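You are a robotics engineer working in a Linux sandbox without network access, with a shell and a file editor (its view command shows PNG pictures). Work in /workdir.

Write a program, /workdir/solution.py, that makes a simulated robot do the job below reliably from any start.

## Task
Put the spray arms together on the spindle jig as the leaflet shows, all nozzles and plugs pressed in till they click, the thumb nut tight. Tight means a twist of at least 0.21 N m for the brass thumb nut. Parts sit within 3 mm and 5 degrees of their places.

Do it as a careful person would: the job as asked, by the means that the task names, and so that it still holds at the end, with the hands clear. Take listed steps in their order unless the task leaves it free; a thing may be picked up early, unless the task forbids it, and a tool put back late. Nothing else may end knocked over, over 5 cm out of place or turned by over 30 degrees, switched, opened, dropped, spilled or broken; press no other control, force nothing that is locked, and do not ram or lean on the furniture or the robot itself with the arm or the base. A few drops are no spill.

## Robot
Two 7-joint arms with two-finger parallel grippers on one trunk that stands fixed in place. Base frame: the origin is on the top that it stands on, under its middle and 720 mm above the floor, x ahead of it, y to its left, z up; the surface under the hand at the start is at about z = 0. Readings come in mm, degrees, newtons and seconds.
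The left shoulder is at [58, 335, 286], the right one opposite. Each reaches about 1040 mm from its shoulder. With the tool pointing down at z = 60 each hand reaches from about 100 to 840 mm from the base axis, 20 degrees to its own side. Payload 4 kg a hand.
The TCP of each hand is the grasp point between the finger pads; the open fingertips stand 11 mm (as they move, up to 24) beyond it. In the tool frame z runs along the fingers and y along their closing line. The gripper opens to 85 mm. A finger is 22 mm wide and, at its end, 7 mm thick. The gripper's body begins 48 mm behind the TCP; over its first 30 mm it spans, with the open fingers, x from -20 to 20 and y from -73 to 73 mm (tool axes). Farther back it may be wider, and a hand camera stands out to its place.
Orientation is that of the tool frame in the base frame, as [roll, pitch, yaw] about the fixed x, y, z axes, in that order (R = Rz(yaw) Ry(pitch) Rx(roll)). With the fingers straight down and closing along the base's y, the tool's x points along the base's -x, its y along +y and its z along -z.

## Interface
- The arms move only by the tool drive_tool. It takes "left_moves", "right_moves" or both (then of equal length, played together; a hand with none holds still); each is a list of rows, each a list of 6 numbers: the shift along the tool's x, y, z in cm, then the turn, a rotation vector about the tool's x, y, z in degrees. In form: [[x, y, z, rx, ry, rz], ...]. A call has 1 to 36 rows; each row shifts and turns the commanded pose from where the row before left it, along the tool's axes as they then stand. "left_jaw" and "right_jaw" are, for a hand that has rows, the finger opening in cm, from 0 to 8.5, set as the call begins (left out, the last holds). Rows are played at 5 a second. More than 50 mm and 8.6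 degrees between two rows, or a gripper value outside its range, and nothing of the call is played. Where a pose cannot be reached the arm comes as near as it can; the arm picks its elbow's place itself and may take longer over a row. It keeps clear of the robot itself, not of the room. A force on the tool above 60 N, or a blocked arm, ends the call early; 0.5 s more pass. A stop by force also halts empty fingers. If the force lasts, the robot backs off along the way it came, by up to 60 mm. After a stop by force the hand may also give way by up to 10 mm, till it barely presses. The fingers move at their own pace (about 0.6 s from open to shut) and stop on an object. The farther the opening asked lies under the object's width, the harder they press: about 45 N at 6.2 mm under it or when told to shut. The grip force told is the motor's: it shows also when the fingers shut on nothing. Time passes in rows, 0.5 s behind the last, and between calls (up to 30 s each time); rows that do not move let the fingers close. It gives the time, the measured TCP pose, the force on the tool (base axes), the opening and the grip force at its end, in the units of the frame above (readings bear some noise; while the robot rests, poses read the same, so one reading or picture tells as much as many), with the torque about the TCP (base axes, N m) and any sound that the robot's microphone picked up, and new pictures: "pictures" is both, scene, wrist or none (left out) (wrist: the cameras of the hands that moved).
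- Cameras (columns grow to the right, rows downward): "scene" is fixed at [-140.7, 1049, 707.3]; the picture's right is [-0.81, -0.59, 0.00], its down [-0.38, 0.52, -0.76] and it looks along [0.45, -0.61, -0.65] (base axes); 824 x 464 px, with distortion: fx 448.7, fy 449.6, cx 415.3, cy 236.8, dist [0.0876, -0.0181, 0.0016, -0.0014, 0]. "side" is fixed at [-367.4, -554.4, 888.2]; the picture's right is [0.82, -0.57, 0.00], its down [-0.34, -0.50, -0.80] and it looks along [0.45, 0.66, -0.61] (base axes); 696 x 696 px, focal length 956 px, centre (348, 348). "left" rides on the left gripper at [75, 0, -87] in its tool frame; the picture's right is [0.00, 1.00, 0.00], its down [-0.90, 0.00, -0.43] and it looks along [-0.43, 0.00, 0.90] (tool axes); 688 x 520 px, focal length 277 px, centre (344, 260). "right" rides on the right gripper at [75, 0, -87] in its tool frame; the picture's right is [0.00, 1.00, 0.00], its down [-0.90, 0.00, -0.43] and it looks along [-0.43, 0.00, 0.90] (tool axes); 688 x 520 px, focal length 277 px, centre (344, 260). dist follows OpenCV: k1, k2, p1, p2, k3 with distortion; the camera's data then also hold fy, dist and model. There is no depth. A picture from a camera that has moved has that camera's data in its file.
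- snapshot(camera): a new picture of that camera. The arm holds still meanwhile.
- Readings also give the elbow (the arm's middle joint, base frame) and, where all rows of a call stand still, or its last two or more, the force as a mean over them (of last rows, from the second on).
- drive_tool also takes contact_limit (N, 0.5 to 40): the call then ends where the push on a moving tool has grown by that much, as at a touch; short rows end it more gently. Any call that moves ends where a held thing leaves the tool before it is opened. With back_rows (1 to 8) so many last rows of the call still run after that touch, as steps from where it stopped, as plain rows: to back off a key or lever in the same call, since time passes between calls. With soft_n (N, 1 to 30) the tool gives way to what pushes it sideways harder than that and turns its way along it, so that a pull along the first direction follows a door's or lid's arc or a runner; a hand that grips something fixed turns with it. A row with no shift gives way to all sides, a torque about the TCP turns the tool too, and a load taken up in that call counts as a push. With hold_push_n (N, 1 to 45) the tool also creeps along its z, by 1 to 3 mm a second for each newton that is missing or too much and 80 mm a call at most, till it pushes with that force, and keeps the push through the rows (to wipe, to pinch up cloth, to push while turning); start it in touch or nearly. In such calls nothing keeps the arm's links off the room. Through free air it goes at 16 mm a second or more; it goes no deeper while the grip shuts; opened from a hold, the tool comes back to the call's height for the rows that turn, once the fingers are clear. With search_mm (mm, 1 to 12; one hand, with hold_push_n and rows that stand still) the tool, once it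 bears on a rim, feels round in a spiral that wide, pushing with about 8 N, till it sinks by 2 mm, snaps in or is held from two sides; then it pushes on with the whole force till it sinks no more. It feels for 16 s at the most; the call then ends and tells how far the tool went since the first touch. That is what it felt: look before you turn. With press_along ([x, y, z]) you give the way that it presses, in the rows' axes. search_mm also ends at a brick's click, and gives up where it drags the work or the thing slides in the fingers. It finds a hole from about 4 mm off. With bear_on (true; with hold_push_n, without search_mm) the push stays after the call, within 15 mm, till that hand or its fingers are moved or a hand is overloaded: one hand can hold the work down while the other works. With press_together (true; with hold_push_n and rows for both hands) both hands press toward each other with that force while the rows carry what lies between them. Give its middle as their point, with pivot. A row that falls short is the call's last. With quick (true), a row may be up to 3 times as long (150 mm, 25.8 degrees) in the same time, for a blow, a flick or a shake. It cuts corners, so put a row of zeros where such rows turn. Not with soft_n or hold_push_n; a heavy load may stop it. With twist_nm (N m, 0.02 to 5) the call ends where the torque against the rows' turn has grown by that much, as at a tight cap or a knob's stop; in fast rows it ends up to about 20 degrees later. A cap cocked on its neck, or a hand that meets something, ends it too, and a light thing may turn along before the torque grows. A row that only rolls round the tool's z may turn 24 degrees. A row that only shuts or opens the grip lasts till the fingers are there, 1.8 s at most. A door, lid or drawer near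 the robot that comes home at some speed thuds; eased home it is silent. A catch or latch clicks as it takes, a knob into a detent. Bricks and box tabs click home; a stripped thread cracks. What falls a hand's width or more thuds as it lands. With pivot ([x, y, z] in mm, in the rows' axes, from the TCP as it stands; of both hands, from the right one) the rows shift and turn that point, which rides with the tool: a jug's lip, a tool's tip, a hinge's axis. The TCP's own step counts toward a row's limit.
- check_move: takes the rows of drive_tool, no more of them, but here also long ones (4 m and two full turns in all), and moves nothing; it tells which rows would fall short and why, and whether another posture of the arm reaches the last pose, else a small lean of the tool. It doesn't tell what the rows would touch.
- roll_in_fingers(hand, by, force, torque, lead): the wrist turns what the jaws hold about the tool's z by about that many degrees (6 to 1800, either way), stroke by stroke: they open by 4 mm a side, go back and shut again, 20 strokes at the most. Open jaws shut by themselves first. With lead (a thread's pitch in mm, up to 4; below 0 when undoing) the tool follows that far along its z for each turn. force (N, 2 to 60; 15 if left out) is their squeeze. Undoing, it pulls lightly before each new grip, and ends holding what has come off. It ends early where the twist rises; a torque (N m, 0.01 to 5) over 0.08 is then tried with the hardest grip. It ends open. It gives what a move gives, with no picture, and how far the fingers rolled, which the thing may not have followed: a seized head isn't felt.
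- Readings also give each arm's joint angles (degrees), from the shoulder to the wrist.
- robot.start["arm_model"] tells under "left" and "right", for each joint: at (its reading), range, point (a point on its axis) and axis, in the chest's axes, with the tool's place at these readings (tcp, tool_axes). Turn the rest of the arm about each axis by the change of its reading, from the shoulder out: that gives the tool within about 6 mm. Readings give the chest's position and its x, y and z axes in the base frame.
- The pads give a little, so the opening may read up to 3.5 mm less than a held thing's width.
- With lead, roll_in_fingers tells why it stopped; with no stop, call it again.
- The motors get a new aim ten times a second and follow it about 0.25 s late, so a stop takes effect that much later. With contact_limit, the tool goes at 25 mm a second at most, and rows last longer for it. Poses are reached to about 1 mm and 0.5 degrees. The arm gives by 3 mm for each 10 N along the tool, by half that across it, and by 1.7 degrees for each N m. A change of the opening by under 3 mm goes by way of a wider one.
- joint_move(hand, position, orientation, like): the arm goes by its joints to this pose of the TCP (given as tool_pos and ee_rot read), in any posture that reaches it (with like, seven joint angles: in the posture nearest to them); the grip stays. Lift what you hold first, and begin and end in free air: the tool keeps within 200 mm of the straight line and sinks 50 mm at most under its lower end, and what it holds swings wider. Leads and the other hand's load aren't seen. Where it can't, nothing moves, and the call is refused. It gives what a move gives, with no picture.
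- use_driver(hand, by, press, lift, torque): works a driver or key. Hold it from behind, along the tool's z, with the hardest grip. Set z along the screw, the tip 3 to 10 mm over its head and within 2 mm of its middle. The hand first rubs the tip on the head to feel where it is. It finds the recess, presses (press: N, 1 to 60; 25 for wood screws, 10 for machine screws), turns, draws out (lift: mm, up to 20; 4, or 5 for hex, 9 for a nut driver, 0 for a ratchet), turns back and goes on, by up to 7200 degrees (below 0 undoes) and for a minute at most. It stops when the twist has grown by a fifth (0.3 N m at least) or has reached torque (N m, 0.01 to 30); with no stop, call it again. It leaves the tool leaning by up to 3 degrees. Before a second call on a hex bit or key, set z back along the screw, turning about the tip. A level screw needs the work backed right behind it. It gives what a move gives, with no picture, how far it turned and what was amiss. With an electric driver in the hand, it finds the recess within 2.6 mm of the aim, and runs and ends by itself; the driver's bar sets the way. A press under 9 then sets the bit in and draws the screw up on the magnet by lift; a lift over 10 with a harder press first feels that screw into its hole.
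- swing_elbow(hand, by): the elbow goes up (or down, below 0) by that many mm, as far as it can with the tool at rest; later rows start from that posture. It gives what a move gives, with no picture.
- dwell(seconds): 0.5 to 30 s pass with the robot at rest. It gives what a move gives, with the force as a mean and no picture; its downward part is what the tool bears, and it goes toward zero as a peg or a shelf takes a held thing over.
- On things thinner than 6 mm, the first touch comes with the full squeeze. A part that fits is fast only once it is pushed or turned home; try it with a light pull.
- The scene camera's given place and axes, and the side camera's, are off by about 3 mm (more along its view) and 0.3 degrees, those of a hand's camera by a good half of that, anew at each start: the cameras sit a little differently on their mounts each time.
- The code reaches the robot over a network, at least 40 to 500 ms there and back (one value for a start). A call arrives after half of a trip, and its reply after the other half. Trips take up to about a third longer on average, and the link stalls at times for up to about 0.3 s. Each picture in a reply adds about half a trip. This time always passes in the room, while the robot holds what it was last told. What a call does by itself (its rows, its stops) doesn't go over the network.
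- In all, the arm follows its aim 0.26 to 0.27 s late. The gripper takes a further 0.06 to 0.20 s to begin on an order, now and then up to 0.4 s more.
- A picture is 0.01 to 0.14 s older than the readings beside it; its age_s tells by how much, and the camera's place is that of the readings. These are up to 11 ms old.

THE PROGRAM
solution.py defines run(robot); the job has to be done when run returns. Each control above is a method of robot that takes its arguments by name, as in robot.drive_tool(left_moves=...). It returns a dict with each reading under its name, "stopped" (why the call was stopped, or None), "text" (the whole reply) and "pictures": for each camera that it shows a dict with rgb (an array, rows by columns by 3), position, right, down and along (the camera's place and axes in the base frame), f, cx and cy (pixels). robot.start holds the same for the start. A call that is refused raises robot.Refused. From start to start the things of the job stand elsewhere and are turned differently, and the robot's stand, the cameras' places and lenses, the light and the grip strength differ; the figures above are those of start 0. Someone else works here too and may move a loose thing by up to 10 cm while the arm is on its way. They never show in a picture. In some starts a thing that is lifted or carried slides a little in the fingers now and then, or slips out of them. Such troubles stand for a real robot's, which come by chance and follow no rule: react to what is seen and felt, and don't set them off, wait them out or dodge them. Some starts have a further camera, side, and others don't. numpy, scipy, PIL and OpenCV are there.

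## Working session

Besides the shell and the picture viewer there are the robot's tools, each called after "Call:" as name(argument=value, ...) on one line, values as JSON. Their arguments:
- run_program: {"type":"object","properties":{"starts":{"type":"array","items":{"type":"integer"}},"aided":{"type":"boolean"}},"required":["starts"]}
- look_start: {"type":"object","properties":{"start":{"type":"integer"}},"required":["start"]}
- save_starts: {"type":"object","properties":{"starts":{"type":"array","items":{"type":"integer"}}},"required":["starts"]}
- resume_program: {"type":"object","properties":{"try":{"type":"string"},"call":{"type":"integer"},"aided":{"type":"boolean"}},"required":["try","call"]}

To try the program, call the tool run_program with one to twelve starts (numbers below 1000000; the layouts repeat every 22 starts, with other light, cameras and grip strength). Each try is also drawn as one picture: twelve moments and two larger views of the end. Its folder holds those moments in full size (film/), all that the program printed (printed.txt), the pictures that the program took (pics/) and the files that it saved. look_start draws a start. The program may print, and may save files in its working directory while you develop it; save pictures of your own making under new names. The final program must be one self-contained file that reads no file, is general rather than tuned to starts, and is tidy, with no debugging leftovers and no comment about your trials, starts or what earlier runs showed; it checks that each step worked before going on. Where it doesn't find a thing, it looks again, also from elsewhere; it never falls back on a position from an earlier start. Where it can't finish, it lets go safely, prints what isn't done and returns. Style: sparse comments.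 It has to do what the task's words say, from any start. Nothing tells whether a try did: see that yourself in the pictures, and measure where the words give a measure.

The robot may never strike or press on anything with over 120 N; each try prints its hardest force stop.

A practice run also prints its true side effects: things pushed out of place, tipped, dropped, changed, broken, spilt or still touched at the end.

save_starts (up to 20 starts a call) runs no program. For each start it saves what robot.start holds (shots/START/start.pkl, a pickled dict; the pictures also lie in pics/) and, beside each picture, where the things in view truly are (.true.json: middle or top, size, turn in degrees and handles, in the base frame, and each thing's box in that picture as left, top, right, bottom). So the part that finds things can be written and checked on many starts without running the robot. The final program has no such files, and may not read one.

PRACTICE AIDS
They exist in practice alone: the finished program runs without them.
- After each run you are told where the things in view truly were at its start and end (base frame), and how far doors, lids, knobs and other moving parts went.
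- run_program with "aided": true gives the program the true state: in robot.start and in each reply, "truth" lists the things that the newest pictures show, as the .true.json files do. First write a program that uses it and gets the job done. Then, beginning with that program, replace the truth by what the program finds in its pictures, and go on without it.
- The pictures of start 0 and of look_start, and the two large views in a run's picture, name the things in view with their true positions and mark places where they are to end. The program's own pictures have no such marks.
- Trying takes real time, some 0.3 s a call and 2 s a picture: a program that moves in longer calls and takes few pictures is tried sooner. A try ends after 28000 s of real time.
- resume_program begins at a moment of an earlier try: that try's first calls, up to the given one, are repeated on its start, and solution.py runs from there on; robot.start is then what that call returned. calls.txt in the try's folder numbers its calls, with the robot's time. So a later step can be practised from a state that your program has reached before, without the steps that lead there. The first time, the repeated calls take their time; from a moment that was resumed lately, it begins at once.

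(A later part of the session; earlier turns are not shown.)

```bash
cd /workdir; cat src/f_bench.py src/z_debug.py tmp/x_drop.py
```

```text
# ---------------------------------------------------------------- keeping track of the table

CAMERA = np.array([75.0, 0, -87])
TABLE_CORNERS = np.array([(-410, -520, 0), (355, 495, 0)], float)
SURVEY_SPOTS = [(250, 330), (110, 400), (-90, 390), (-270, 360), (-260, 150), (-250, -140), (-190, -340), (40, -320),
                (230, -320)]


class Bench:
    """What is known of the table, and the looking that keeps it so."""

    def __init__(self, hand):
        self.hand, self.jig = hand, None
        self.loose, self.mounted, self.parked = [], [], []
        self.chance = np.random.default_rng(0)

    def blocks(self, without=None):
        if self.jig is None:
            fixed = [block((0, 0, 0), (2000, 2000, 200)), block((1100, 0, 0), (500, 2000, 2000)),
                     block((0, 1320, 0), (2000, 500, 2000))]
        else:
            fixed = bench_blocks(self.jig)
        things = [b for thing in self.loose + self.mounted if thing is not without for b in thing_blocks(thing)]
        return ROBOT_FIXTURES + self.parked + fixed + things

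    def look(self):
        view = self.hand.look()
        arms = [placed(arm.where, box((x - 20, x + 20), (-arm.kind.width / 2, arm.kind.width / 2), (0, arm.kind.height)))
                for arm in self.mounted if arm.kind.length for x in np.linspace(-1, 1, 8) * (arm.kind.length / 2 - 20)]
        view.hide(screens(self.jig) + arms)
        return view

    def look_at(self, spot, distance, radius=130, unlike=()):
        """A picture of the spot's surroundings, from the side where least is in the way."""
        hand, blocks = self.hand, self.blocks()
        poses = box((0,), np.arange(-180, 180, 15), (-25, -12, 0, 12, 25, 37))[:, [0, 0, 0, 1, 2]]
        axes = all_tool_axes(poses)
        cameras = spot - distance * axes @ [-0.1, 0, 1]
        poses[:, :3] = cameras - axes @ CAMERA
        area = np.r_[[spot], circle(radius / 2, 0, spot, 6), circle(radius, 0, spot, 10)] + 15 * UP
        sights = area[:, None] + np.linspace(0.03, 0.8, 12)[:, None] * (cameras[:, None, None] - area[:, None])
        seen = (distances(sights, blocks).min(2) > 0).mean(1)
        joints = postures(hand.side, poses)[0]
        room = np.min([joint_room(joints), joints[:, 1] - LEAST_LEAN, clearance("left", poses, hand.balls(), blocks) - 20], 0)
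        effort = np.abs(joints - postures(hand.side, hand.pose[None])[0]).max(1)
        rating = 100 * seen + np.minimum(room, 8) - 0.1 * effort - 0.2 * np.abs(poses[:, 4] + 5)
        rating += self.chance.uniform(0, 4, len(poses))
        for view in unlike:
            rating += 0.15 * np.minimum(norm((cameras - view.camera[:3, 3])[:, :2]), 150)
        rating[room < 0] = -np.inf
        for _ in range(3):
            if rating.max() > -np.inf:
                best = poses[rating.argmax()]
                rating[np.abs(wrap(poses[:, 3] - best[3])) < 40] -= 1000
                with suppress(Trouble):
                    hand.travel(best, blocks, gap=85)
                    break
        return self.look()

    def find_jig(self):
        """Find the jig, then measure it and the camera's mount from several sides."""
        views = []
        for x, y in ((420, 290), (420, 480), (420, 100), (250, 650)):
            self.hand.travel(np.array([x, y, 300, -90, -10.0]), self.blocks(), gap=85)
            views.append(self.hand.look())
            found = proposals(views, JIG, (100, -100), (550, 700), 1, range(-90, 90, 6), least=0.42)
            if found:
                break
        else:
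            raise Trouble("the jig was not found")
        self.jig = fit(views, JIG, found[0], reaches=(6, 4, 3, 2))
        bearing = heading(self.jig[:3, 3] - SHOULDER["left"])
        for twist, tilt in ((-95, 0), (180, 25), (95, 0)):
            above = self.jig[:3, 3] + about_z(bearing) @ [20, 0, 175]
            self.hand.travel(np.r_[above, bearing + twist, tilt], self.blocks())
            views.append(self.hand.look())
        self.jig = fit(views, JIG, self.jig, reaches=(4, 3, 2, 2, 1.5, 1.5), calibrate=True)
        log('jig', self.jig[:2, 3], heading(self.jig[:, 0]), self.hand.mount, np.array([agreement(v, JIG, self.jig) for v in views]))  #DBG
        if np.mean([agreement(view, JIG, self.jig) for view in views]) < 0.5:
            raise Trouble("the jig could not be measured")
        for view in views:
            view.hide(screens(self.jig))
        return views[-3:]

    def missing(self):
        known = [thing.kind for thing in self.loose + self.mounted + [self.hand.load] if thing]
        return [kind for kind, count in SET.items() if known.count(kind) < count]

    def is_free(self, thing):
        return distances(thing_balls(thing)[:, :3], self.blocks()).min() > 2

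    def slabs(self):
        return [thing for thing in self.loose + self.mounted if thing.kind.length]

    def floor(self, point):
        """The height of what would bear a small part at this point."""
        tops = [thing.where[2, 3] + thing.kind.height for thing in self.slabs()
                if thing.where[2, 3] < point[2] and distances(at_height(point, thing.middle[2]), thing_blocks(thing)) < 0]
        return max(tops, default=PLATE_TOP * (norm(placed(np.linalg.inv(self.jig), point)[:2] / PLATE) < 1))

    def stances(self, view, kind, where):
        """The ways in which a small part could stand or lie on the same line of sight; upright comes first."""
        head = UP * (kind.stem + kind.height) / 2
        eye, spot = view.camera[:3, 3], placed(where, head)
        ways = [(np.eye(3), head[2])] + [(about_y(180), kind.height - head[2])] * bool(kind.stem)
        ways += [(about_z(yaw) @ about_y(90), kind.width / 2) for yaw in range(0, 360, 30)]
        for axes, height in ways:
            yield frame(spot + (eye - spot) * (self.floor(spot) + height - spot[2]) / (eye - spot)[2] - axes @ head, axes)

    def measure(self, views, kind, where, reach=3):
        near = showing(views, kind, where)
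        where = fit(near, kind, where, reaches=(reach, 3, 2, 1.5))
        return likeness(near, kind, where), Thing(kind, where)

    def reconsider(self, views, score, thing):
        """Try the other stances on a part that does not match well as it is."""
        near, options = showing(views, thing.kind, thing.where), [(score, thing)]
        if near and score < 0.75 and not thing.kind.length:
            others = [self.measure(near, thing.kind, where, 4) for where in self.stances(near[0], thing.kind, thing.where)]
            options += [(value - 0.04 * (other.stance < 1), other) for value, other in others]
        return max(options, key=first)

    def candidates(self, views, kind, low, high):
        if kind.length:
            return proposals(views, kind, low, high, 4, range(0, 180, 3))
        places = [next(self.stances(near[0], kind, where)) for where in proposals(views, kind, low, high, 80)
                  if (near := showing(views, kind, where))]
        holes = [placed(tray.where, line.mean(0)) for tray in self.loose if tray.kind in TRAYS for line in tray.kind.lines[1:]]
        places += [frame(hole - kind.stem * UP) for hole in holes if kind in HOLES]
        return places + [frame(spot) for arm in self.mounted if arm.kind.length
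                         for spot in placed(arm.where, box(np.arange(-0.5, 0.5, 0.02) * arm.kind.length, (-5, 5), (arm.kind.height,)))]

    def recognise(self, views, low, high):
        """Add the missing things that the views show between these corners, the long ones first."""
        for long in (True, False):
            found = []
            for kind in [kind for kind in self.missing() if bool(kind.length) == long]:
                options = [self.measure(views, kind, where) for where in self.candidates(views, kind, low, high)
                           if self.is_free(Thing(kind, where)) and has_colour(showing(views, kind, where), kind, where)]
                options = sorted(options, key=first, reverse=True)[:SET[kind] + 4]
                found += [self.reconsider(views, *option) for option in options if option[0] > 0.2]
            for score, thing in sorted(found, key=first, reverse=True):
                if score > (0.3 if long else 0.45) and thing.kind in self.missing() and self.is_free(thing):
                    self.loose.append(thing)
                    log('found', thing.kind.name, thing.where[:3, 3].round(1), round(score, 2), thing.stance)  #DBG
                elif score > 0.28 and self.is_free(thing): log('   spare', thing.kind.name, thing.where[:3, 3].round(1), round(score, 2), thing.stance)  #DBG

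    def survey(self, views=()):
        views = list(views) + [self.look_at(placed(self.jig, np.array([x, y, 0.0])), 370) for x, y in SURVEY_SPOTS]
        self.loose = []
        self.recognise(views, *placed(self.jig, TABLE_CORNERS)[:, :2])

    def search_near(self, spot, views=()):
        spot = at_height(spot, 0)
        views = list(views) + [self.look_at(spot, 320)]
        for distance in (280, 340):
            views.append(self.look_at(spot, distance, unlike=views))
            self.recognise(views, spot[:2] - 170, spot[:2] + 170)
            if set(self.missing()) <= set(TRAYS):
                break

    def confirm(self, target):
        """Measure a part from close by, and see that it and its neighbours are where they were."""
        views, gone = [self.look()], []
        for thing in self.loose:
            near = norm(thing.middle - target.middle) < 90 and showing(views, thing.kind, thing.where)
            if thing is target if thing.kind.length else near:
                where = fit(views, thing.kind, thing.where, reaches=(5, 3, 2, 1.5))
                score = likeness(views, thing.kind, where)
                rivals = [self.reconsider(views, score, Thing(thing.kind, where))]
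                rivals += [self.measure(views, kind, where) for kind in (SLEEVE, LARGE_PLUG) if thing.kind.colour == "black"]
                log('   confirm' if thing is target else '   beside', thing.kind.name, (where - thing.where)[:2, 3], np.array([score] + [r[0] for r in rivals]))  #DBG
                if score < max(0.3, max(map(first, rivals)) - 0.1):
                    gone.append(thing)
                elif thing is target:
                    thing.where = where
        self.loose = [thing for thing in self.loose if thing not in gone]
        if gone:
            self.search_near(gone[0].middle, views)
            raise Trouble(f"the {gone[0].kind.name} was not where it had been seen")

    def is_seated(self, views, thing):
        where = fit(views, thing.kind, thing.where, [0.5, 0.5, 5, 1e-3, 1e-3, 1], reaches=(5, 3, 2, 1.5))
        log('   inspect', thing.kind.name, (where - thing.where)[:3, 3], round(likeness(views, thing.kind, where), 2))  #DBG
        return likeness(views, thing.kind, where) > 0.35 and -5 < (where - thing.where)[2, 3] < 2.5

    def realign(self, views, arm):
        """Measure how an arm lies within the play of its cradles."""
        square = self.jig @ frame(UP * arm.where[2, 3], about_z(90 * (arm.kind is WASH_ARM)))
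        arm.where = fit(views, arm.kind, square, [0.1, 0.1, 1e-3, 1e-3, 1e-3, 0.4], reaches=(3, 2, 1.5))

    def free_spots(self, near):
        """Open places on the table, well apart and the best first."""
        spots = placed(self.jig, box(np.arange(-300, 280, 20), np.arange(-360, 420, 20), (12,)))
        room = distances(spots, [b for b in self.blocks() if block_top(b) > 1])
        rating = np.minimum(room, 55) + 0.4 * np.minimum(norm((spots - SHOULDER["left"])[:, :2]), 330) - 0.05 * norm(spots - near)
        chosen = []
        for k in np.argsort(-rating):
            if room[k] > 25 and all(norm(spots[k] - spot) > 70 for spot in chosen):
                chosen.append(spots[k])
        return [at_height(spot, 0) for spot in chosen[:6]]


import os, pickle, time
np.set_printoptions(precision=2, suppress=True, linewidth=250)
LOGF = open('log.txt', 'w') if __name__ != 'offline' else None
def log(*a):
    print(*a, file=LOGF, flush=True)
def log_reply(hand, name, options, reply):
    extra = {k: v for k, v in reply.items() if not k.startswith(('left', 'right', 'chest')) and k not in ('t', 'text', 'stopped', 'pictures', 'truth', 'stops so far', 'arm_model') and not k.startswith('stopped in')}
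    opts = {k: (len(v) if k.endswith('moves') else v) for k, v in options.items() if k not in ('hand', 'press_along')}
    hand.count = getattr(hand, 'count', 0) + 1
    log(f"  {reply['t']:.1f} {name[:5]}", ' '.join(f'{k[-5:]}={v}' for k, v in opts.items()), '->', hand.pose.round(1), 'F', hand.force, 'gap', hand.gap, 'J3', round(reply[hand.side + '_joint angles'][2]), (reply['stopped'] or '').replace('the force on the tool changed by as much as was asked', 'touch').split('; the commanded')[0], extra or '')

def measure_load(hand):
    views, kind, where = [hand.look()], hand.load.kind, hand.where @ hand.load.where
    found = fit(views, kind, where, [2, 1, 2, 1e-3, 10, 1e-3], hand.axes, (6, 4, 3, 2, 1.5))
    change = np.linalg.inv(hand.where) @ found
    shift = Thing(kind, change).middle - hand.load.middle
    true = sorted([(norm(np.array(t['centre']) - Thing(kind, where).middle), hand.axes.T @ (np.array(t['centre']) - Thing(kind, where).middle), t['tilt']) for t in (hand.truth or []) if t['name'] == kind.name], key=first)[:1]
    log('   load', kind.name, shift, 'perp', round(shift @ [0.81, 0, 0.58], 1), turn_of(change[:3, :3] @ hand.load.where[:3, :3].T)[1].round(1), np.array([agreement(views[0], kind, w) for w in (where, found)]), *[('TRUE', t[1].round(1).tolist(), t[2]) for t in true if t[0] < 25])

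DROP_KINDS = dict.fromkeys(STEPS, 1.0)
MOST = 2
plain_follow, plain_carry, plain_look = Hand.follow, Job.carry, Hand.look
def follow(self, poses, **options):
    share = getattr(self, 'drop_at', None)
    if share is None or not self.load:
        return plain_follow(self, poses, **options)
    self.drop_at = None
    k = max(1, int(share * len(poses)))
    if share < 1: k = max(1, k - 2)
    plain_follow(self, poses[:k], **options)
    width = self.load.width
    log('FORCED DROP', self.load.kind.name, round(share, 2), self.pose)
    self.watch = self.load.kind.name
    plain_follow(self, poses[k:k + 3] if k < len(poses) else poses[-1:], gap=width + 4)
    self.set_gap(width - 12)
    self.watch = None
def carry(self, places):
    rng = self.__dict__.setdefault('rng', np.random.default_rng(int(abs(self.hand.point).sum() * 10)))
    kind = self.hand.load.kind
    if rng.random() < DROP_KINDS.get(kind, 0):
        DROP_KINDS[kind] *= 0.5 if kind in HOLES else 0.1
        self.hand.drop_at = rng.choice([rng.uniform(0, 1), rng.uniform(0, 1), rng.uniform(0.7, 1), 1])
    return plain_carry(self, places)
def look(self):
    view = plain_look(self)
    if getattr(self, 'watch', None):
        seen = [(t['centre'], t.get('tilt')) for t in self.truth or [] if t['name'] == self.watch and (t.get('tilt') or 0) > 3 or t['name'] == self.watch and norm(np.array(t['centre'])[:2] - self.point[:2]) < 200 and self.watch not in ('wash nozzle',)]
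        if seen and seen != getattr(self, 'seen', None): log('   TRUTH', self.watch, seen)
        self.seen = seen
    return view
Hand.follow, Job.carry, Hand.look = follow, carry, look
def assemble(self):
    bench = self.bench
    self.other.travel(PARKED, bench.blocks() + self.hand.blocks())
    bench.parked = self.other.blocks()
    bench.survey(bench.find_jig())
    for kind in STEPS:
        for _ in range(min(SET[kind], MOST)):
            try:
                self.fit_part(kind)
            except Trouble as trouble:
                log('GAVE UP', kind.name, trouble); print('GAVE UP', kind.name)
                if kind not in HOLES: raise
                break
    self.tighten()
Job.assemble = assemble
```

```bash
cd /workdir; cat src/g_job.py
```

```text
# ---------------------------------------------------------------- choosing a grip

HOVER, OPENING, AT_EASE, PAD = 45, 11, 7, 11
FINGERTIPS = {BUSH: 1.5, WASH_ARM: 3, SLEEVE: 13, RINSE_ARM: 3, THRUST_RING: 1.5, NUT: 4.5}
TILTS = (0, 10, -10, 20, -20, 30, -30, 40, -40, 46, -50, -60)


def hold(kind, tilt=0, offset=0, along=0, fingertips=None):
    """An upright part between the pads: offset toward their lower corner, and an arm shifted along itself."""
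    axes = tool_axes(0, tilt).T
    up = axes[:, 2]
    width = 2 * np.interp(abs(along) - PAD, *np.transpose(kind.edge[::-1])) if kind.length else kind.width
    height = (fingertips or FINGERTIPS.get(kind, kind.stem + 2)) + (PAD - offset) * abs(up[0]) - 5 * up[2]
    return Load(kind, frame([offset * np.sign(tilt), 0, finger_reach(width) - 5] - axes @ [along, 0, height], axes), width)


def upright_holds(kind):
    """The ways to hold a standing part, each with its handicap."""
    for along in (0, 46, -46, 68, -68) if kind.length else (0,):
        for tilt in TILTS:
            offset = min(6, 0.24 * abs(tilt))
            handicap = 0.04 * abs(tilt) + abs(along) * (0.1 if kind is WASH_ARM else 0.02)
            yield handicap, hold(kind, tilt, offset, along)
            if abs(tilt) > 25:
                yield handicap + 1, hold(kind, tilt, offset / 3, along)


def low_holds(kind):
    """Holds with the very ends of the fingers, to fetch a standing part from a corner."""
    for tilt in () if kind.length else (20, 30, 40, 46, -30, -40, -50, -60):
        offset = PAD - ((kind.stem + kind.height) / 2 - 5) / abs(np.sin(np.radians(tilt)))
        yield 0.04 * abs(tilt), hold(kind, tilt, np.clip(offset, -5, 6), fingertips=1.5)


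def lying_hold(kind, tilt, ahead, corner):
    """A lying part, its top pointing ahead (1) or back (-1), with the pads' lower corner that far from its foot."""
    axes, part = tool_axes(0, tilt).T, about_y(90 * ahead)
    tip = [PAD * np.sign(tilt), 0, finger_reach(kind.width)]
    return Load(kind, frame(tip + axes @ (min(kind.width / 2 - 1.4, 8) * UP - corner * part[:, 2]), axes @ part), kind.width)


def endwise_hold(kind, tilt, side):
    """A lying part between its two ends, its top to the left (1) or right (-1)."""
    axes, part = tool_axes(0, tilt).T, about_z(90 * side) @ about_y(90)
    tip = [PAD * np.sign(tilt), 0, finger_reach(kind.height)]
    middle = [np.sign(tilt) * (45 - abs(tilt)) / 5, 0, kind.width / 2 - 1.5]
    return Load(kind, frame(tip + axes @ (middle - kind.height / 2 * part[:, 2]), axes @ part), kind.height)


def turning_holds(thing):
    """The ways to hold a fallen part, each with its handicap and whether it can then be set down upright."""
    kind = thing.kind
    for handicap, tilt in ((0, -50), (0.3, 40), (0.6, 32), (0.6, -60), (1, -45)):
        lean, span = np.sign(tilt), 2 * PAD * np.cos(np.radians(tilt))
        if thing.stance == 0:
            yield handicap, lying_hold(kind, tilt, -lean, span + 2), True
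        else:
            yield span / 10, lying_hold(kind, tilt, lean, kind.height - 2 - span), False
    for tilt, ahead in itertools.product((0, 15, -15, 30, -30, 44, -45), (1, -1)) if thing.stance == 0 else ():
        shift = np.sign(tilt) * ahead * (45 - abs(tilt)) / 5
        yield 4.5 + 0.01 * abs(tilt), lying_hold(kind, tilt, ahead, (kind.stem + kind.height) / 2 - shift), False
        yield 5.5 + 0.01 * abs(tilt), endwise_hold(kind, tilt, ahead), False


def poses_for(load, where):
    """Poses that have the load at that place."""
    spins = range(0, 360, 180 if load.kind.length or abs(where[2, 2]) < 0.5 else 10)
    axes = np.array([where[:3, :3] @ about_z(spin) @ load.where[:3, :3].T for spin in spins])
    axes = axes[(np.abs(axes[:, 2, 1]) < 0.1) & (axes[:, 2, 2] < -0.35)]
    yaws, tilts = heading(axes[:, :, 1].T) - 90, heading((-axes[:, 2, 2], -axes[:, 2, 0]))
    return np.c_[where[:3, 3] - axes @ load.where[:3, 3], yaws, tilts]


def nearest_pose(load, where, like):
    poses = poses_for(load, where)
    return poses[norm(wrap(poses - like)[:, 3:]).argmin()]


def ease(poses, load, above, lift, blocks):
    """The room that the hand has on its way down to each pose; the fingertips may come close to what is below them."""
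    balls = np.r_[hand_balls(load.width + OPENING), [ball for ball in hand_balls(load.width) if not ball[3]]]
    level = (poses[:, 2:3] + all_tool_axes(poses)[:, 2] @ balls[:, :3].T).min(1).max()
    tall = [b for b in blocks if block_top(b) > level - 1]
    room = np.minimum(AT_EASE, clearance("left", poses, balls[balls[:, 3] > 0], blocks))
    for height in np.linspace(0, lift, 4):
        room = np.minimum(room, joint_room(postures("left", above(poses, height))[0]) * 2 + 3)
        hopeful = room > -3
        if hopeful.any():
            room[hopeful] = np.minimum(room[hopeful], clearance("left", above(poses[hopeful], height), balls, tall))
    return room


def in_sight(poses, point, blocks):
    cameras = poses[:, :3] + all_tool_axes(poses) @ CAMERA
    sights = point + np.linspace(0.15, 0.9, 16)[:, None] * (cameras[:, None] - point)
    return distances(sights, [b for b in blocks if block_top(b) > 35]).min(1) > 6


def lift_over(kind, place):
    """How far above its place a part is clear of the spindle, the hole or the table."""
    if place[2, 3] < COLLAR_TOP - 1 + 8 * (place[2, 2] < 0.5):
        return HOVER
    return 24 if kind in HOLES else SPINDLE_TOP + 14 - place[2, 3]


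# ---------------------------------------------------------------- the job

STEPS = [BUSH, WASH_ARM, WASH_NOZZLE, LARGE_PLUG, SLEEVE, RINSE_ARM, RINSE_NOZZLE, SMALL_PLUG, THRUST_RING, NUT]
PARKED = np.array([390, -520, 330, -150, 0.0])
NUT_START, NUT_SEAT = 110.7, 102
NUT_TRAVEL = 360 * (NUT_START - NUT_SEAT) / THREAD_PITCH


class Job:
    def __init__(self, robot):
        self.hand, self.other = Hand(robot, "left"), Hand(robot, "right")
        self.bench = Bench(self.hand)
        self.tried, self.tight = [], False

    def mounted(self, kind):
        return [thing for thing in self.bench.mounted if thing.kind is kind]

    def seats(self, kind):
        """The free places for a part of this kind."""
        if kind in HOLES:
            arm, spans = self.mounted(HOLES[kind][0])[0], HOLES[kind][1]
            seats = [arm.where @ frame((x, 0, arm.kind.height - kind.stem)) for x in spans]
            seats = [seat for seat in seats if all(norm((seat - peg.where)[:2, 3]) > 10 for peg in self.mounted(kind))]
            return sorted(seats, key=lambda seat: from_column(seat[:3, 3]))
        height = COLLAR_TOP + sum(thing.kind.height for thing in self.bench.mounted if thing.kind not in HOLES)
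        return [self.bench.jig @ frame(UP * (NUT_START if kind is NUT else height), about_z(90 * (kind is WASH_ARM)))]

    def table_places(self, kind, near, upright):
        spots = self.bench.free_spots(near)
        if upright:
            return [frame(spot, about_z(yaw)) for spot in spots for yaw in range(0, 180, 30 if kind.length else 180)]
        return [frame(spot + UP * kind.width / 2, about_z(heading(spot - SHOULDER["left"]) + side) @ about_y(90))
                for spot in spots for side in (120, -120, 90, -90, 60, -60, 160, -160)]

    def easiest(self, load, places, without=None):
        """The room, the pose and the place where the load is best taken or set. Blind or tried poses count for less."""
        best, blocks = (-np.inf, None, None), self.bench.blocks(without)
        for place in places:
            poses = poses_for(load, place)
            if len(poses) and best[0] < AT_EASE:
                doubts = sum(norm(wrap(poses - pose)) < 25 for pose in self.tried)
                if without and place is without.where:
                    room = ease(poses, load, backed, HOVER, blocks)
                    doubts += ~in_sight(backed(poses, HOVER), without.middle, blocks)
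                else:
                    room = ease(poses, load, raised, lift_over(load.kind, place), blocks)
                room = np.where(room > 1, 1 + (room - 1) * 0.2 ** doubts, room)
                joints = postures("left", np.r_[[self.hand.pose], poses])[0]
                effort = np.abs(joints[1:] - joints[0]).max(1) - 3 * np.minimum(joint_room(joints[1:]), 25)
                k = (room - 0.002 * effort).argmax()
                best = max(best, (room[k], poses[k], place), key=first)
        return best

    def ways(self, thing):
        """Holds for a part, with their handicaps and the places on the table to take it to first, if any."""
        places = [self.table_places(thing.kind, thing.middle, upright) for upright in (False, True)]
        if thing.stance < 1:
            return [(handicap, load, places[upright]) for handicap, load, upright in turning_holds(thing)]
        direct = list(upright_holds(thing.kind))
        return ([(handicap, load, None) for handicap, load in direct]
                + [(handicap + 4.5, load, places[True]) for handicap, load in direct + list(low_holds(thing.kind))])

    def plan(self, things):
        """The part to take next, the way to hold it, the pose for that and where it goes."""
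        best, seats = (-np.inf, -np.inf), self.seats(things[0].kind)
        for thing in sorted(things, key=lambda thing: (thing.stance == 1, from_column(thing.middle))):
            for handicap, load, places in self.ways(thing):
                if best[0] < AT_EASE - handicap:
                    room, pose, _ = self.easiest(load, [thing.where], thing)
                    if room > 0.5 and room - handicap > best[0]:
                        room = min(room, self.easiest(load, places or seats, thing)[0])
                        if room > 0.5:
                            best = max(best, (room - handicap, room, thing, load, pose, places), key=first)
            if best[1] > 3:
                break
        if best[1] < 0:
            raise Trouble(f"there is no room to handle the {things[0].kind.name}")
        log('plan', best[2].kind.name, best[2].where[:3, 3], 'room', round(best[1], 1), best[4], 'stance', best[2].stance, 'relay' * bool(best[5]))  #DBG
        return best[2:]

    def pick(self, thing, load, pose):
        hand, bench = self.hand, self.bench
        self.tried.append(pose)
        hand.travel(backed(pose, HOVER), bench.blocks(), gap=load.width + OPENING)
        bench.confirm(thing)
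        hand.move(backed(nearest_pose(load, thing.where, pose), max(thing.kind.height, 20) + 2), step=10)
        bench.confirm(thing)
        pose = nearest_pose(load, thing.where, pose)
        hand.move(backed(pose, 5), step=5, contact_limit=4)
        if not hand.stopped:
            hand.move(pose, step=3, contact_limit=4)
        if hand.point[2] < pose[2] + 2:
            hand.set_gap(load.width - 12)
        bench.loose.remove(thing)
        if not -4 < hand.gap - load.width < 2:
            hand.set_gap(load.width + OPENING)
            hand.move(backed(pose, HOVER))
            bench.search_near(thing.middle, [bench.look()])
            raise Trouble(f"the {thing.kind.name} could not be gripped")
        foot = placed(np.linalg.inv(hand.where), thing.where[:3, 3])
        log('   held', foot - load.where[:3, 3])  #DBG
        hand.load = Load(thing.kind, frame((foot[0], load.where[1, 3], foot[2]), load.where[:3, :3]), load.width)
        self.tried.pop()
        hand.move(backed(pose, HOVER), step=12)

    def carry(self, places):
        """Bring the load over the best of the places."""
        hand = self.hand
        room, pose, place = self.easiest(hand.load, places)
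        if room < 0:
            raise Trouble(f"there is no room to set the {hand.load.kind.name}")
        log('put', hand.load.kind.name, place[:3, 3], 'room', round(room, 1), pose)  #DBG
        self.tried.append(pose)
        hand.travel(raised(pose, lift_over(hand.load.kind, place)), self.bench.blocks())
        measure_load(hand)  #DBG
        return pose, place

    def release(self, lift):
        hand = self.hand
        width, hand.load = hand.load.width, None
        hand.set_gap(width + OPENING - 2)
        hand.move(raised(hand.pose, max(lift, 35)), step=12)

    def set_down(self, places):
        hand, kind = self.hand, self.hand.load.kind
        pose, place = self.carry(places)
        hand.move(raised(pose, 6), step=5, contact_limit=3)
        if not hand.stopped:
            hand.move(raised(pose, -6), step=1, contact_limit=2)
        self.release(HOVER)
        self.tried.pop()
        self.bench.loose.append(Thing(kind, place))

    def press(self, force, search):
        down = self.hand.axes.T @ -UP
        self.hand.drive([STILL] * 4, hold_push_n=force, search_mm=search, press_along=down.tolist())

    def slide_on(self, pose, lift):
        """Lower the load along the spindle; tells whether it was felt to go all the way."""
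        hand, before = self.hand, np.inf
        hand.move(raised(pose, lift - 8), step=5)
        for _ in range(5):
            hand.move(raised(pose, min(5, hand.point[2] - pose[2] - 1)), step=4, contact_limit=5)
            if not hand.stopped:
                hand.move(raised(pose, -5), step=1.5, contact_limit=4)
            short = hand.point[2] - pose[2]
            if short < 1.5 or before - 1 < short < 6:
                return short < 1.5
            self.press(9, 4 if short < before - 1 else 7)
            pose, before = np.r_[hand.point[:2], pose[2:]], short
        hand.move(raised(pose, lift), step=5)
        raise Trouble(f"the {hand.load.kind.name} does not go down the spindle")

    def click_in(self, pose):
        """Feel for the hole and press; tells whether the peg clicked or only went in."""
        hand, stem = self.hand, self.hand.load.kind.stem
        hand.sounds = ""
        for search in (5, 8):
            hand.move(raised(pose, stem + 6), step=5)
            hand.move(raised(pose, -2), step=1.5, contact_limit=3)
            self.press(30, search)
            if "snap" in hand.sounds or hand.point[2] < pose[2] + stem - 4:
                return "snap" in hand.sounds
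            hand.move(raised(hand.pose, 8), step=4)
        hand.move(raised(pose, 24))
        raise Trouble(f"the {hand.load.kind.name} did not go into its hole")

    def push_home(self, peg):
        """Press on a peg's head with the shut fingers; tells whether it clicked."""
        hand = self.hand
        tip = [np.clip(hand.pose[4] * 1.5, 1 - PAD, PAD - 1), 0, finger_reach(0)]
        pose = np.r_[placed(peg.where, UP * peg.kind.height) - hand.axes @ tip, hand.pose[3:]]
        hand.set_gap(0)
        hand.move(raised(pose, peg.kind.stem + 4), step=5)
        hand.move(raised(pose, -2), step=1.5, contact_limit=3)
        if hand.stopped:
            self.press(40, 1)
        hand.move(raised(pose, 25), step=8, gap=peg.kind.width + OPENING)
        return "snap" in hand.sounds

    def mount(self):
        hand, bench, kind = self.hand, self.bench, self.hand.load.kind
        pose, seat = self.carry(self.seats(kind))
        lift, part = lift_over(kind, seat), Thing(kind, seat)
        felt = self.click_in(pose) if kind in HOLES else self.slide_on(pose, lift)
        log('   seated', (hand.where @ hand.load.where)[:3, 3] - seat[:3, 3], felt)  #DBG
        self.release(lift)
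        if kind in HOLES and not felt:
            felt = self.push_home(part)
        views = [hand.look()]
        if not (bench.is_seated(views, part) or felt):
            bench.search_near(part.middle)
            raise Trouble(f"the {kind.name} does not sit in its place")
        bench.mounted.append(part)
        if kind.length or kind in HOLES:
            bench.realign(views, self.mounted(HOLES[kind][0])[0] if kind in HOLES else part)

    def next_move(self, kind):
        """Mount one part of this kind, or bring it nearer to that."""
        bench = self.bench
        if not any(thing.kind is kind for thing in bench.loose):
            bench.survey()
        things = [thing for thing in bench.loose if thing.kind is kind]
        if things:
            thing, load, pose, places = self.plan(things)
            self.pick(thing, load, pose)
            return self.set_down(places) if places else self.mount()
        if kind not in HOLES:
            part = Thing(kind, self.seats(kind)[0])
            bench.look_at(part.middle, 220, radius=40)
            if bench.is_seated([self.hand.look()], part):
                return bench.mounted.append(part)
        raise Trouble(f"the {kind.name} was not found")

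    def free_hand(self):
        """Set down what the hand still holds, or look for what it has lost."""
        hand, load = self.hand, self.hand.load
        if load and hand.gap < load.width - 4:
            hand.load = None
            hand.look()  #DBG
            self.bench.search_near(hand.point)
        elif load:
            self.set_down(self.table_places(load.kind, hand.point, hand.axes[2] @ load.where[:3, 2] > 0.7))

    def fit_part(self, kind):
        count, last, self.tried = len(self.mounted(kind)), None, []
        for _ in range(10):
            try:
                self.free_hand()
                self.next_move(kind)
            except Trouble as trouble:
                last = trouble
                log('TROUBLE', trouble); print(trouble)  #DBG
            if len(self.mounted(kind)) > count:
                return
        raise last or Trouble(f"the {kind.name} could not be stood up")

    def roll(self, by, torque):
        reply = self.hand.call("roll_in_fingers", hand="left", by=float(by), force=20, torque=torque,
                               lead=float(np.sign(by)) * THREAD_PITCH)
        return abs(reply["fingers rolled"]), "torque" in (self.hand.stopped or "")

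    def screw_down(self, nut, torque):
        """Grip the nut and run it down; tells whether it came to a stop at that torque, after its whole travel."""
        hand, rolled = self.hand, 0
        grip = nearest_pose(hold(NUT), nut.where, np.r_[nut.middle, heading(nut.middle - SHOULDER["left"]) - 100, 0])
        hand.travel(raised(grip, 30), self.bench.blocks(), gap=NUT.width + 12)
        hand.move(raised(grip, 12), step=6)
        hand.close_in(grip, step=4, contact_limit=5)
        travel, stopped = 360 * (nut.where[2, 3] - NUT_SEAT) / THREAD_PITCH, False
        while rolled < travel + 400 and not stopped:
            angle, stopped = self.roll(min(1200, travel + 450 - rolled), torque)
            rolled += max(angle, 30)
        if stopped and rolled < travel - 500:
            self.roll(-rolled, torque)
            hand.set_gap(NUT.width + 12)
            stopped = False
        hand.move(raised(hand.pose, 40))
        return stopped

    def tighten(self):
        hand, nut = self.hand, self.mounted(NUT)[0]
        for torque in (0.3, 0.3, 0.27, 0.24):
            self.tight = self.screw_down(nut, torque)
            views, seated = [hand.look()], Thing(NUT, frame(at_height(nut.middle, NUT_SEAT)))
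            if self.bench.is_seated(views, seated):
                nut.where = seated.where
            if self.tight:
                return
        raise Trouble("the thumb nut does not come tight")

    def assemble(self):
        bench = self.bench
        self.other.travel(PARKED, bench.blocks() + self.hand.blocks())
        bench.parked = self.other.blocks()
        bench.survey(bench.find_jig())
        for kind in STEPS:
            for _ in range(SET[kind]):
                self.fit_part(kind)
        self.tighten()

    def withdraw(self):
        if self.hand.load:
            self.free_hand()
        self.hand.travel(raised(self.hand.pose, max(230 - self.hand.point[2], 0)), self.bench.blocks())

    def left_to_do(self):
        steps = [f"fit {count} x {kind.name}" for kind in STEPS if (count := SET[kind] - len(self.mounted(kind)))]
        return steps + ["tighten the thumb nut"] * (not self.tight)


def run(robot):
    job = Job(robot)
    for stage in (job.assemble, job.withdraw):
        try:
            stage()
        except Trouble as trouble:
            print(f"Stopped: {trouble}.")
    steps = job.left_to_do()
    print(f"Not done: {', '.join(steps)}." if steps else "The spray arms are assembled and the thumb nut is tight.")
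```

```bash
cd /workdir; cat runs/025_start4/printed.txt | head -40; grep -n -E "FORCED|TROUBLE|plan|put|seated|inspect|found|TRUTH|held|confirm" runs/025_start4/log.txt | sed -n 18,120p | cut -c1-200
```

```text
the bearing bush slipped out of the fingers
the wash arm slipped out of the fingers
the wash arm could not be gripped
the wash arm could not be gripped
the wash arm could not be gripped
the wash arm was not where it had been seen
the wash arm could not be gripped
the wash nozzle slipped out of the fingers
the wash nozzle slipped out of the fingers
the wash nozzle does not sit in its place
the wash nozzle does not sit in its place
the wash nozzle does not sit in its place
the wash nozzle does not sit in its place
GAVE UP wash nozzle
the large end plug slipped out of the fingers
the large end plug does not sit in its place
the large end plug does not sit in its place
there is no room to handle the large end plug
there is no room to handle the large end plug
there is no room to handle the large end plug
there is no room to handle the large end plug
there is no room to handle the large end plug
GAVE UP large end plug
the spacer sleeve slipped out of the fingers
the rinse arm could not be gripped
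the rinse arm slipped out of the fingers
the rinse arm was not found
the rinse arm was not found
the rinse arm was not found
the rinse arm was not found
the rinse arm was not found
the rinse arm was not found
the rinse arm was not found
the rinse arm was not found
GAVE UP rinse arm
Stopped: the rinse arm was not found.
Not done: fit 6 x wash nozzle, fit 2 x large end plug, fit 1 x rinse arm, fit 4 x rinse nozzle, fit 2 x small end plug, fit 1 x thrust ring, fit 1 x thumb nut, tighten the thumb nut.
50:found wash nozzle [ 81.1 444.7   0. ] 0.7 1
51:found wash nozzle [ 46.5 588.1  -0. ] 0.7 1
52:found rinse nozzle [443.  -33.6   0. ] 0.69 1
53:found rinse nozzle [434.9   2.1   0. ] 0.69 1
54:found thumb nut [444.6 -83.4  -0. ] 0.68 1
56:plan bearing bush [435.56 573.75  -0.  ] room 7.0 [ 437.84  567.01   26.35 -251.32   40.  ] stance 1 
60:   confirm bearing bush [-0.76 -0.42] [0.57 0.6 ]
65:   confirm bearing bush [0.02 0.78] [0.76 0.76]
70:   held [-0.09 -0.39  0.03]
72:put bearing bush [345.15 269.98  20.  ] room 7.0 [ 348.75  263.74   46.31 -240.06   40.  ]
74:FORCED DROP bearing bush 0.71 [ 426.2   446.8   106.7  -249.93   40.2 ]
77:TROUBLE the bearing bush slipped out of the fingers
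79:   TRUTH bearing bush [([420.0, 454.0, 6.0], 0)]
84:found bearing bush [420.6 453.    0. ] 0.81 1
87:plan bearing bush [420.57 453.01   0.  ] room 7.0 [419.16 459.98  26.35 -78.56  40.  ] stance 1 
90:   confirm bearing bush [-0.1   1.17] [0.49 0.49]
93:   confirm bearing bush [-0.53 -0.43] [0.47 0.47]
97:   held [ 0.41 -0.32 -0.67]
99:put bearing bush [345.15 269.98  20.  ] room 7.0 [ 348.34  275.48   46.1  -120.06   40.  ]
102:   TRUTH bearing bush [([350.0, 272.0, 141.0], 0)]
106:  135.3 drive moves=4 ush_n=9 ch_mm=4 -> [ 348.3  275.5   46.2 -120.7   41.3] F [0.9 0.  1.1] gap 31.7 J3 4 stopped in row 4 (left hand): it sank and bears again, or is held from two sides {'the l
109:   seated [-0.66 -0.27  0.01] True
113:   TRUTH bearing bush [([345.0, 270.0, 26.0], 0)]
114:   inspect bearing bush [-0.33  0.3   0.04] 0.53
115:plan wash arm [364.04 496.58  -0.  ] room 7.0 [ 370.16  496.83   26.68 -177.59   40.  ] stance 1 
118:   confirm wash arm [-0.4  -0.24] [0.76 0.76]
121:   confirm wash arm [-0.07  0.03] [0.69 0.69]
125:   held [-0.06 -0.44  0.46]
127:put wash arm [345.15 269.98  32.  ] room 7.0 [345.15 263.52  58.99  89.94  40.  ]
129:FORCED DROP wash arm 0.45 [ 366.    427.4   112.4  -200.63   40.4 ]
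132:TROUBLE the wash arm slipped out of the fingers
134:   TRUTH wash arm [([356.0, 442.0, 16.0], 20)]
139:found wash arm [354.1 444.9  -0. ] 0.4 1
140:plan wash arm [354.12 444.94  -0.  ] room 7.0 [ 291.02  465.34   28.48 -197.92   20.  ] stance 1 
143:   confirm wash arm [-1.56  0.27] [0.41 0.41]
146:   confirm wash arm [-0.61 -0.2 ] [0.34 0.34]
153:   TRUTH wash arm [([356.0, 443.0, 16.0], 19)]
158:found wash arm [355.2 447.2  -0. ] 0.3 1
159:TROUBLE the wash arm could not be gripped
160:plan wash arm [355.25 447.2   -0.  ] room 1.5 [ 311.37  461.01   25.72 -197.47    0.  ] stance 1 
163:   confirm wash arm [-0.02 -1.33] [0.39 0.39]
166:   confirm wash arm [-0.46 -0.03] [0.3 0.3]
173:   TRUTH wash arm [([357.0, 445.0, 16.0], 18)]
181:TROUBLE the wash arm could not be gripped
204:found rinse arm [342.4  55.8  -0. ] 0.76 1
205:found tray [302.4 604.9  -0. ] 0.75 1
206:found tray [279.1 -65.5   0. ] 0.66 1
207:found wash arm [358.  445.7  -0. ] 0.36 1
208:found large end plug [125.3 709.8  -0. ] 0.93 1
209:found large end plug [576.5 536.7  -0. ] 0.89 1
210:found spacer sleeve [308.8 686.6  -0. ] 0.84 1
211:found small end plug [ 79.3 -53.7  -0. ] 0.82 1
212:found thrust ring [134.6  13.6  -0. ] 0.8 1
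213:found wash nozzle [429.3 692.9   0. ] 0.79 1
214:found wash nozzle [519.8 551.5   0. ] 0.76 1
215:found wash nozzle [505.1 600.7  -0. ] 0.75 1
216:found small end plug [398.3   3.7  -0. ] 0.74 1
217:found thumb nut [444.5 -83.5   0. ] 0.74 1
218:found wash nozzle [ 46.4 588.2  -0. ] 0.73 1
219:found wash nozzle [174.1 375.9  -0. ] 0.73 1
220:found rinse nozzle [535.4 -13.4  -0. ] 0.72 1
221:found rinse nozzle [184.  75.  -0.] 0.72 1
222:found wash nozzle [ 80.8 444.2  -0. ] 0.71 1
223:found rinse nozzle [443.  -33.4   0. ] 0.68 1
224:found rinse nozzle [434.6   2.2   0. ] 0.67 1
226:plan wash arm [357.98 445.75  -0.  ] room 2.1 [314.72 461.38  25.72 -19.86   0.  ] stance 1 
229:   confirm wash arm [-1.13  0.51] [0.38 0.38]
232:   confirm wash arm [-0.19  0.02] [0.36 0.36]
239:   TRUTH wash arm [([358.0, 447.0, 15.0], 17)]
246:found wash arm [358.3 448.6  -0. ] 0.41 1
247:TROUBLE the wash arm could not be gripped
248:plan wash arm [358.28 448.57  -0.  ] room 2.1 [ 315.79  464.24   27.28 -200.24   10.  ] stance 1 
253:   confirm wash arm [-0.66 -0.02] [0.32 0.32]
256:   confirm wash arm [ 0.48 -0.09] [0.26 0.26]
263:TROUBLE the wash arm was not where it had been seen
286:found tray [302.6 604.9  -0. ] 0.75 1
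287:found rinse arm [342.5  55.8  -0. ] 0.73 1
288:found tray [279.1 -64.9  -0. ] 0.62 1
289:found wash arm [358.5 448.2  -0. ] 0.35 1
290:found large end plug [576.4 537.1  -0. ] 0.93 1
291:found large end plug [125.8 709.6  -0. ] 0.91 1
292:found small end plug [397.8   4.1  -0. ] 0.87 1
293:found spacer sleeve [309.  686.5  -0. ] 0.86 1
294:found wash nozzle [519.9 551.3  -0. ] 0.83 1
295:found rinse nozzle [535.3 -13.2  -0. ] 0.81 1
296:found thrust ring [134.7  13.8  -0. ] 0.79 1
297:found small end plug [ 79.7 -53.5  -0. ] 0.78 1
298:found wash nozzle [505.3 600.7  -0. ] 0.78 1
299:found wash nozzle [174.3 376.2   0. ] 0.75 1
300:found wash nozzle [429.7 692.9  -0. ] 0.75 1
301:found rinse nozzle [434.8   2.4  -0. ] 0.75 1
302:found rinse nozzle [443.1 -33.3   0. ] 0.75 1
303:found wash nozzle [ 46.5 588.3  -0. ] 0.73 1
304:found thumb nut [444.5 -83.4  -0. ] 0.71 1
305:found wash nozzle [ 81.1 444.2  -0. ] 0.68 1
306:found rinse nozzle [184.2  75.2  -0. ] 0.68 1
308:plan wash arm [358.52 448.18  -0.  ] room 1.4 [315.45 464.35  25.72 -20.58   0.  ] stance 1 
313:   confirm wash arm [-0.83  0.14] [0.41 0.41]
316:   confirm wash arm [ 0.01 -0.19] [0.38 0.38]
327:found wash arm [357.8 449.1  -0. ] 0.37 1
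328:TROUBLE the wash arm could not be gripped
329:plan wash arm [357.79 449.13  -0.  ] room 1.1 [ 314.67  465.16   25.72 -200.39   -0.  ] stance 1 
332:   confirm wash arm [-1.05  0.4 ] [0.42 0.42]
```

```bash
cd /workdir; cat tmp/t6.py tmp/d25.py; cat tmp/ed.py; cat tmp/vt.py
```

```text
from d25 import *
from dataclasses import replace
ims=[]
for d in ARMS[int(sys.argv[1])::2]:
    kind=WASH_ARM if 'wash' in d['name'] else RINSE_ARM
    vs=views(d);t0=time.time();c=d['at'][:2]
    P=tumbled_proposals(vs,kind,c-130,c+130);t1=time.time()-t0
    res=[]
    for w in P:
        w=fit(vs,kind,w,[10,10,10,10,10,10],reaches=(4,3,2,1.5))
        res.append((np.mean([agreement(v,kind,w) for v in vs]),w))
    k=int(np.argmax([r[0] for r in res]));sc,w=res[k]
    holes=[round(agreement(v,replace(kind,lines=kind.lines[2:]),w),2) for v in vs]
    print(d['folder'][-7:],d['name'],round(t1),'rank',k,round(sc,2),'err',(Thing(kind,w).middle-d['truth'][0][0]).round(1),'tilt',round(np.degrees(np.arccos(w[2,2]))),d['truth'][0][1],np.array(holes),np.array([r[0] for r in res[:6]]),flush=True)
from vt import *
import re,ast,os
def drops(folder):
    L=open(folder+'/log.txt').read().split('\n')
    v=[float(x) for x in re.findall(r'-?\d+\.?\d*(?:e-?\d+)?',[l for l in L if l.startswith('jig')][0])]
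    jig=frame((v[0],v[1],0),about_z(v[2]));mount=np.array(v[3:9])
    pics=sorted(glob.glob(folder+'/pics/*_left.png'),key=lambda f:int(os.path.basename(f).split('_')[0]))[1:]
    n=0;out=[];cur=None;gap=85
    for l in L:
        if m:=re.search(r'gap ([\d.]+) J3',l): gap=float(m[1])
        if l.startswith('FORCED DROP'):
            cur=dict(name=re.match(r'FORCED DROP ([a-z ]+) \d',l)[1],pics=[],truth=None,jig=jig,mount=mount,folder=folder,at=np.array([float(x) for x in l.split('[')[1][:-1].split()]));out.append(cur)
        elif l=='  look':
            if cur is not None and len(cur['pics'])<13: cur['pics'].append((pics[n],gap))
            n+=1
        elif l.startswith('   TRUTH') and cur and len(cur['pics'])<5: cur['truth']=ast.literal_eval(l[l.index('['):])
        elif l.startswith('plan'): cur=None
    return out
def views(d,sl=slice(1,4)):
    vs=[View(loadpic(f),g,d['mount']) for f,g in d['pics'][sl]]
    for w in vs: w.hide(screens(d['jig']))
    return vs
ARMS=[d for f in sorted(glob.glob('/workdir/runs/025_*')) for d in drops(f) if 'arm' in d['name']]
if __name__=='__main__':
    ims=[]
    for d in ARMS:
        print(d['folder'][-7:],d['name'],d['truth'],len(d['pics']))
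    for d in [ARMS[i] for i in (1,2,4,5,7,9,10,13)]:
        ims.append(np.hstack([cv2.resize(loadpic(f)['rgb'][:400,44:644],(400,267),interpolation=cv2.INTER_AREA) for f,g in d['pics'][1:3]]))
    cv2.imwrite('a.png',np.vstack([np.hstack(ims[i:i+2]) for i in (0,2,4,6)])[...,::-1])
def sub(f,a,b,n=1):
    f='/workdir/src/'+{'a':'a_base','b':'b_parts','c':'c_vision','d':'d_plan','e':'e_hand','f':'f_bench','g':'g_job','z':'z_debug'}[f]+'.py'
    s=open(f).read(); assert s.count(a)>=1,(f,a); assert n==0 or s.count(a)==n,(f,a,s.count(a)); open(f,'w').write(s.replace(a,b))
import sys,glob,json,time,pickle
exec(''.join(open(f'/workdir/src/{n}.py').read() for n in ('a_base','b_parts','c_vision','d_plan','e_hand','f_bench','g_job')))
LOG=[]
def log(*a): LOG.append(a)
class NoHand: load=None; side='left'
from u import loadpic,grid,save,zoom
np.set_printoptions(precision=2,suppress=True,linewidth=200)
def truth(s):
    T={}
    for f in glob.glob(f'/workdir/shots/{s%22}/pics/*.true.json'):
        for t in json.load(open(f))['things']: T[(t['name'],)+tuple(t['centre'])]=t
    return list(T.values())
def draw(view,items,S=1):
    im=np.ascontiguousarray(cv2.resize(np.uint8(np.clip(view.image,0,255)),None,fx=S,fy=S,interpolation=cv2.INTER_CUBIC))
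    for kind,where in items:
        p,_=contours(view,kind,where)
        for x,y in (view.pixels(p)+.5)*S-.5: cv2.circle(im,(int(x*16),int(y*16)),8,(255,0,255),-1,cv2.LINE_AA,4)
    return im
def survey(s,run='017'):
    jig,mount=pickle.load(open(f'/workdir/runs/{run}_start{s}/jig.pkl','rb'))
    vs=[]
    for f in sorted(glob.glob(f'/workdir/runs/{run}_start{s}/pics/*_left.png'))[-12:]:
        v=View(loadpic(f),85,mount)
        v.hide(screens(jig))
        vs.append(v)
    return jig,vs
STARTS=(30,32,34,35,36,37,38,39,40,41,42,43)
```

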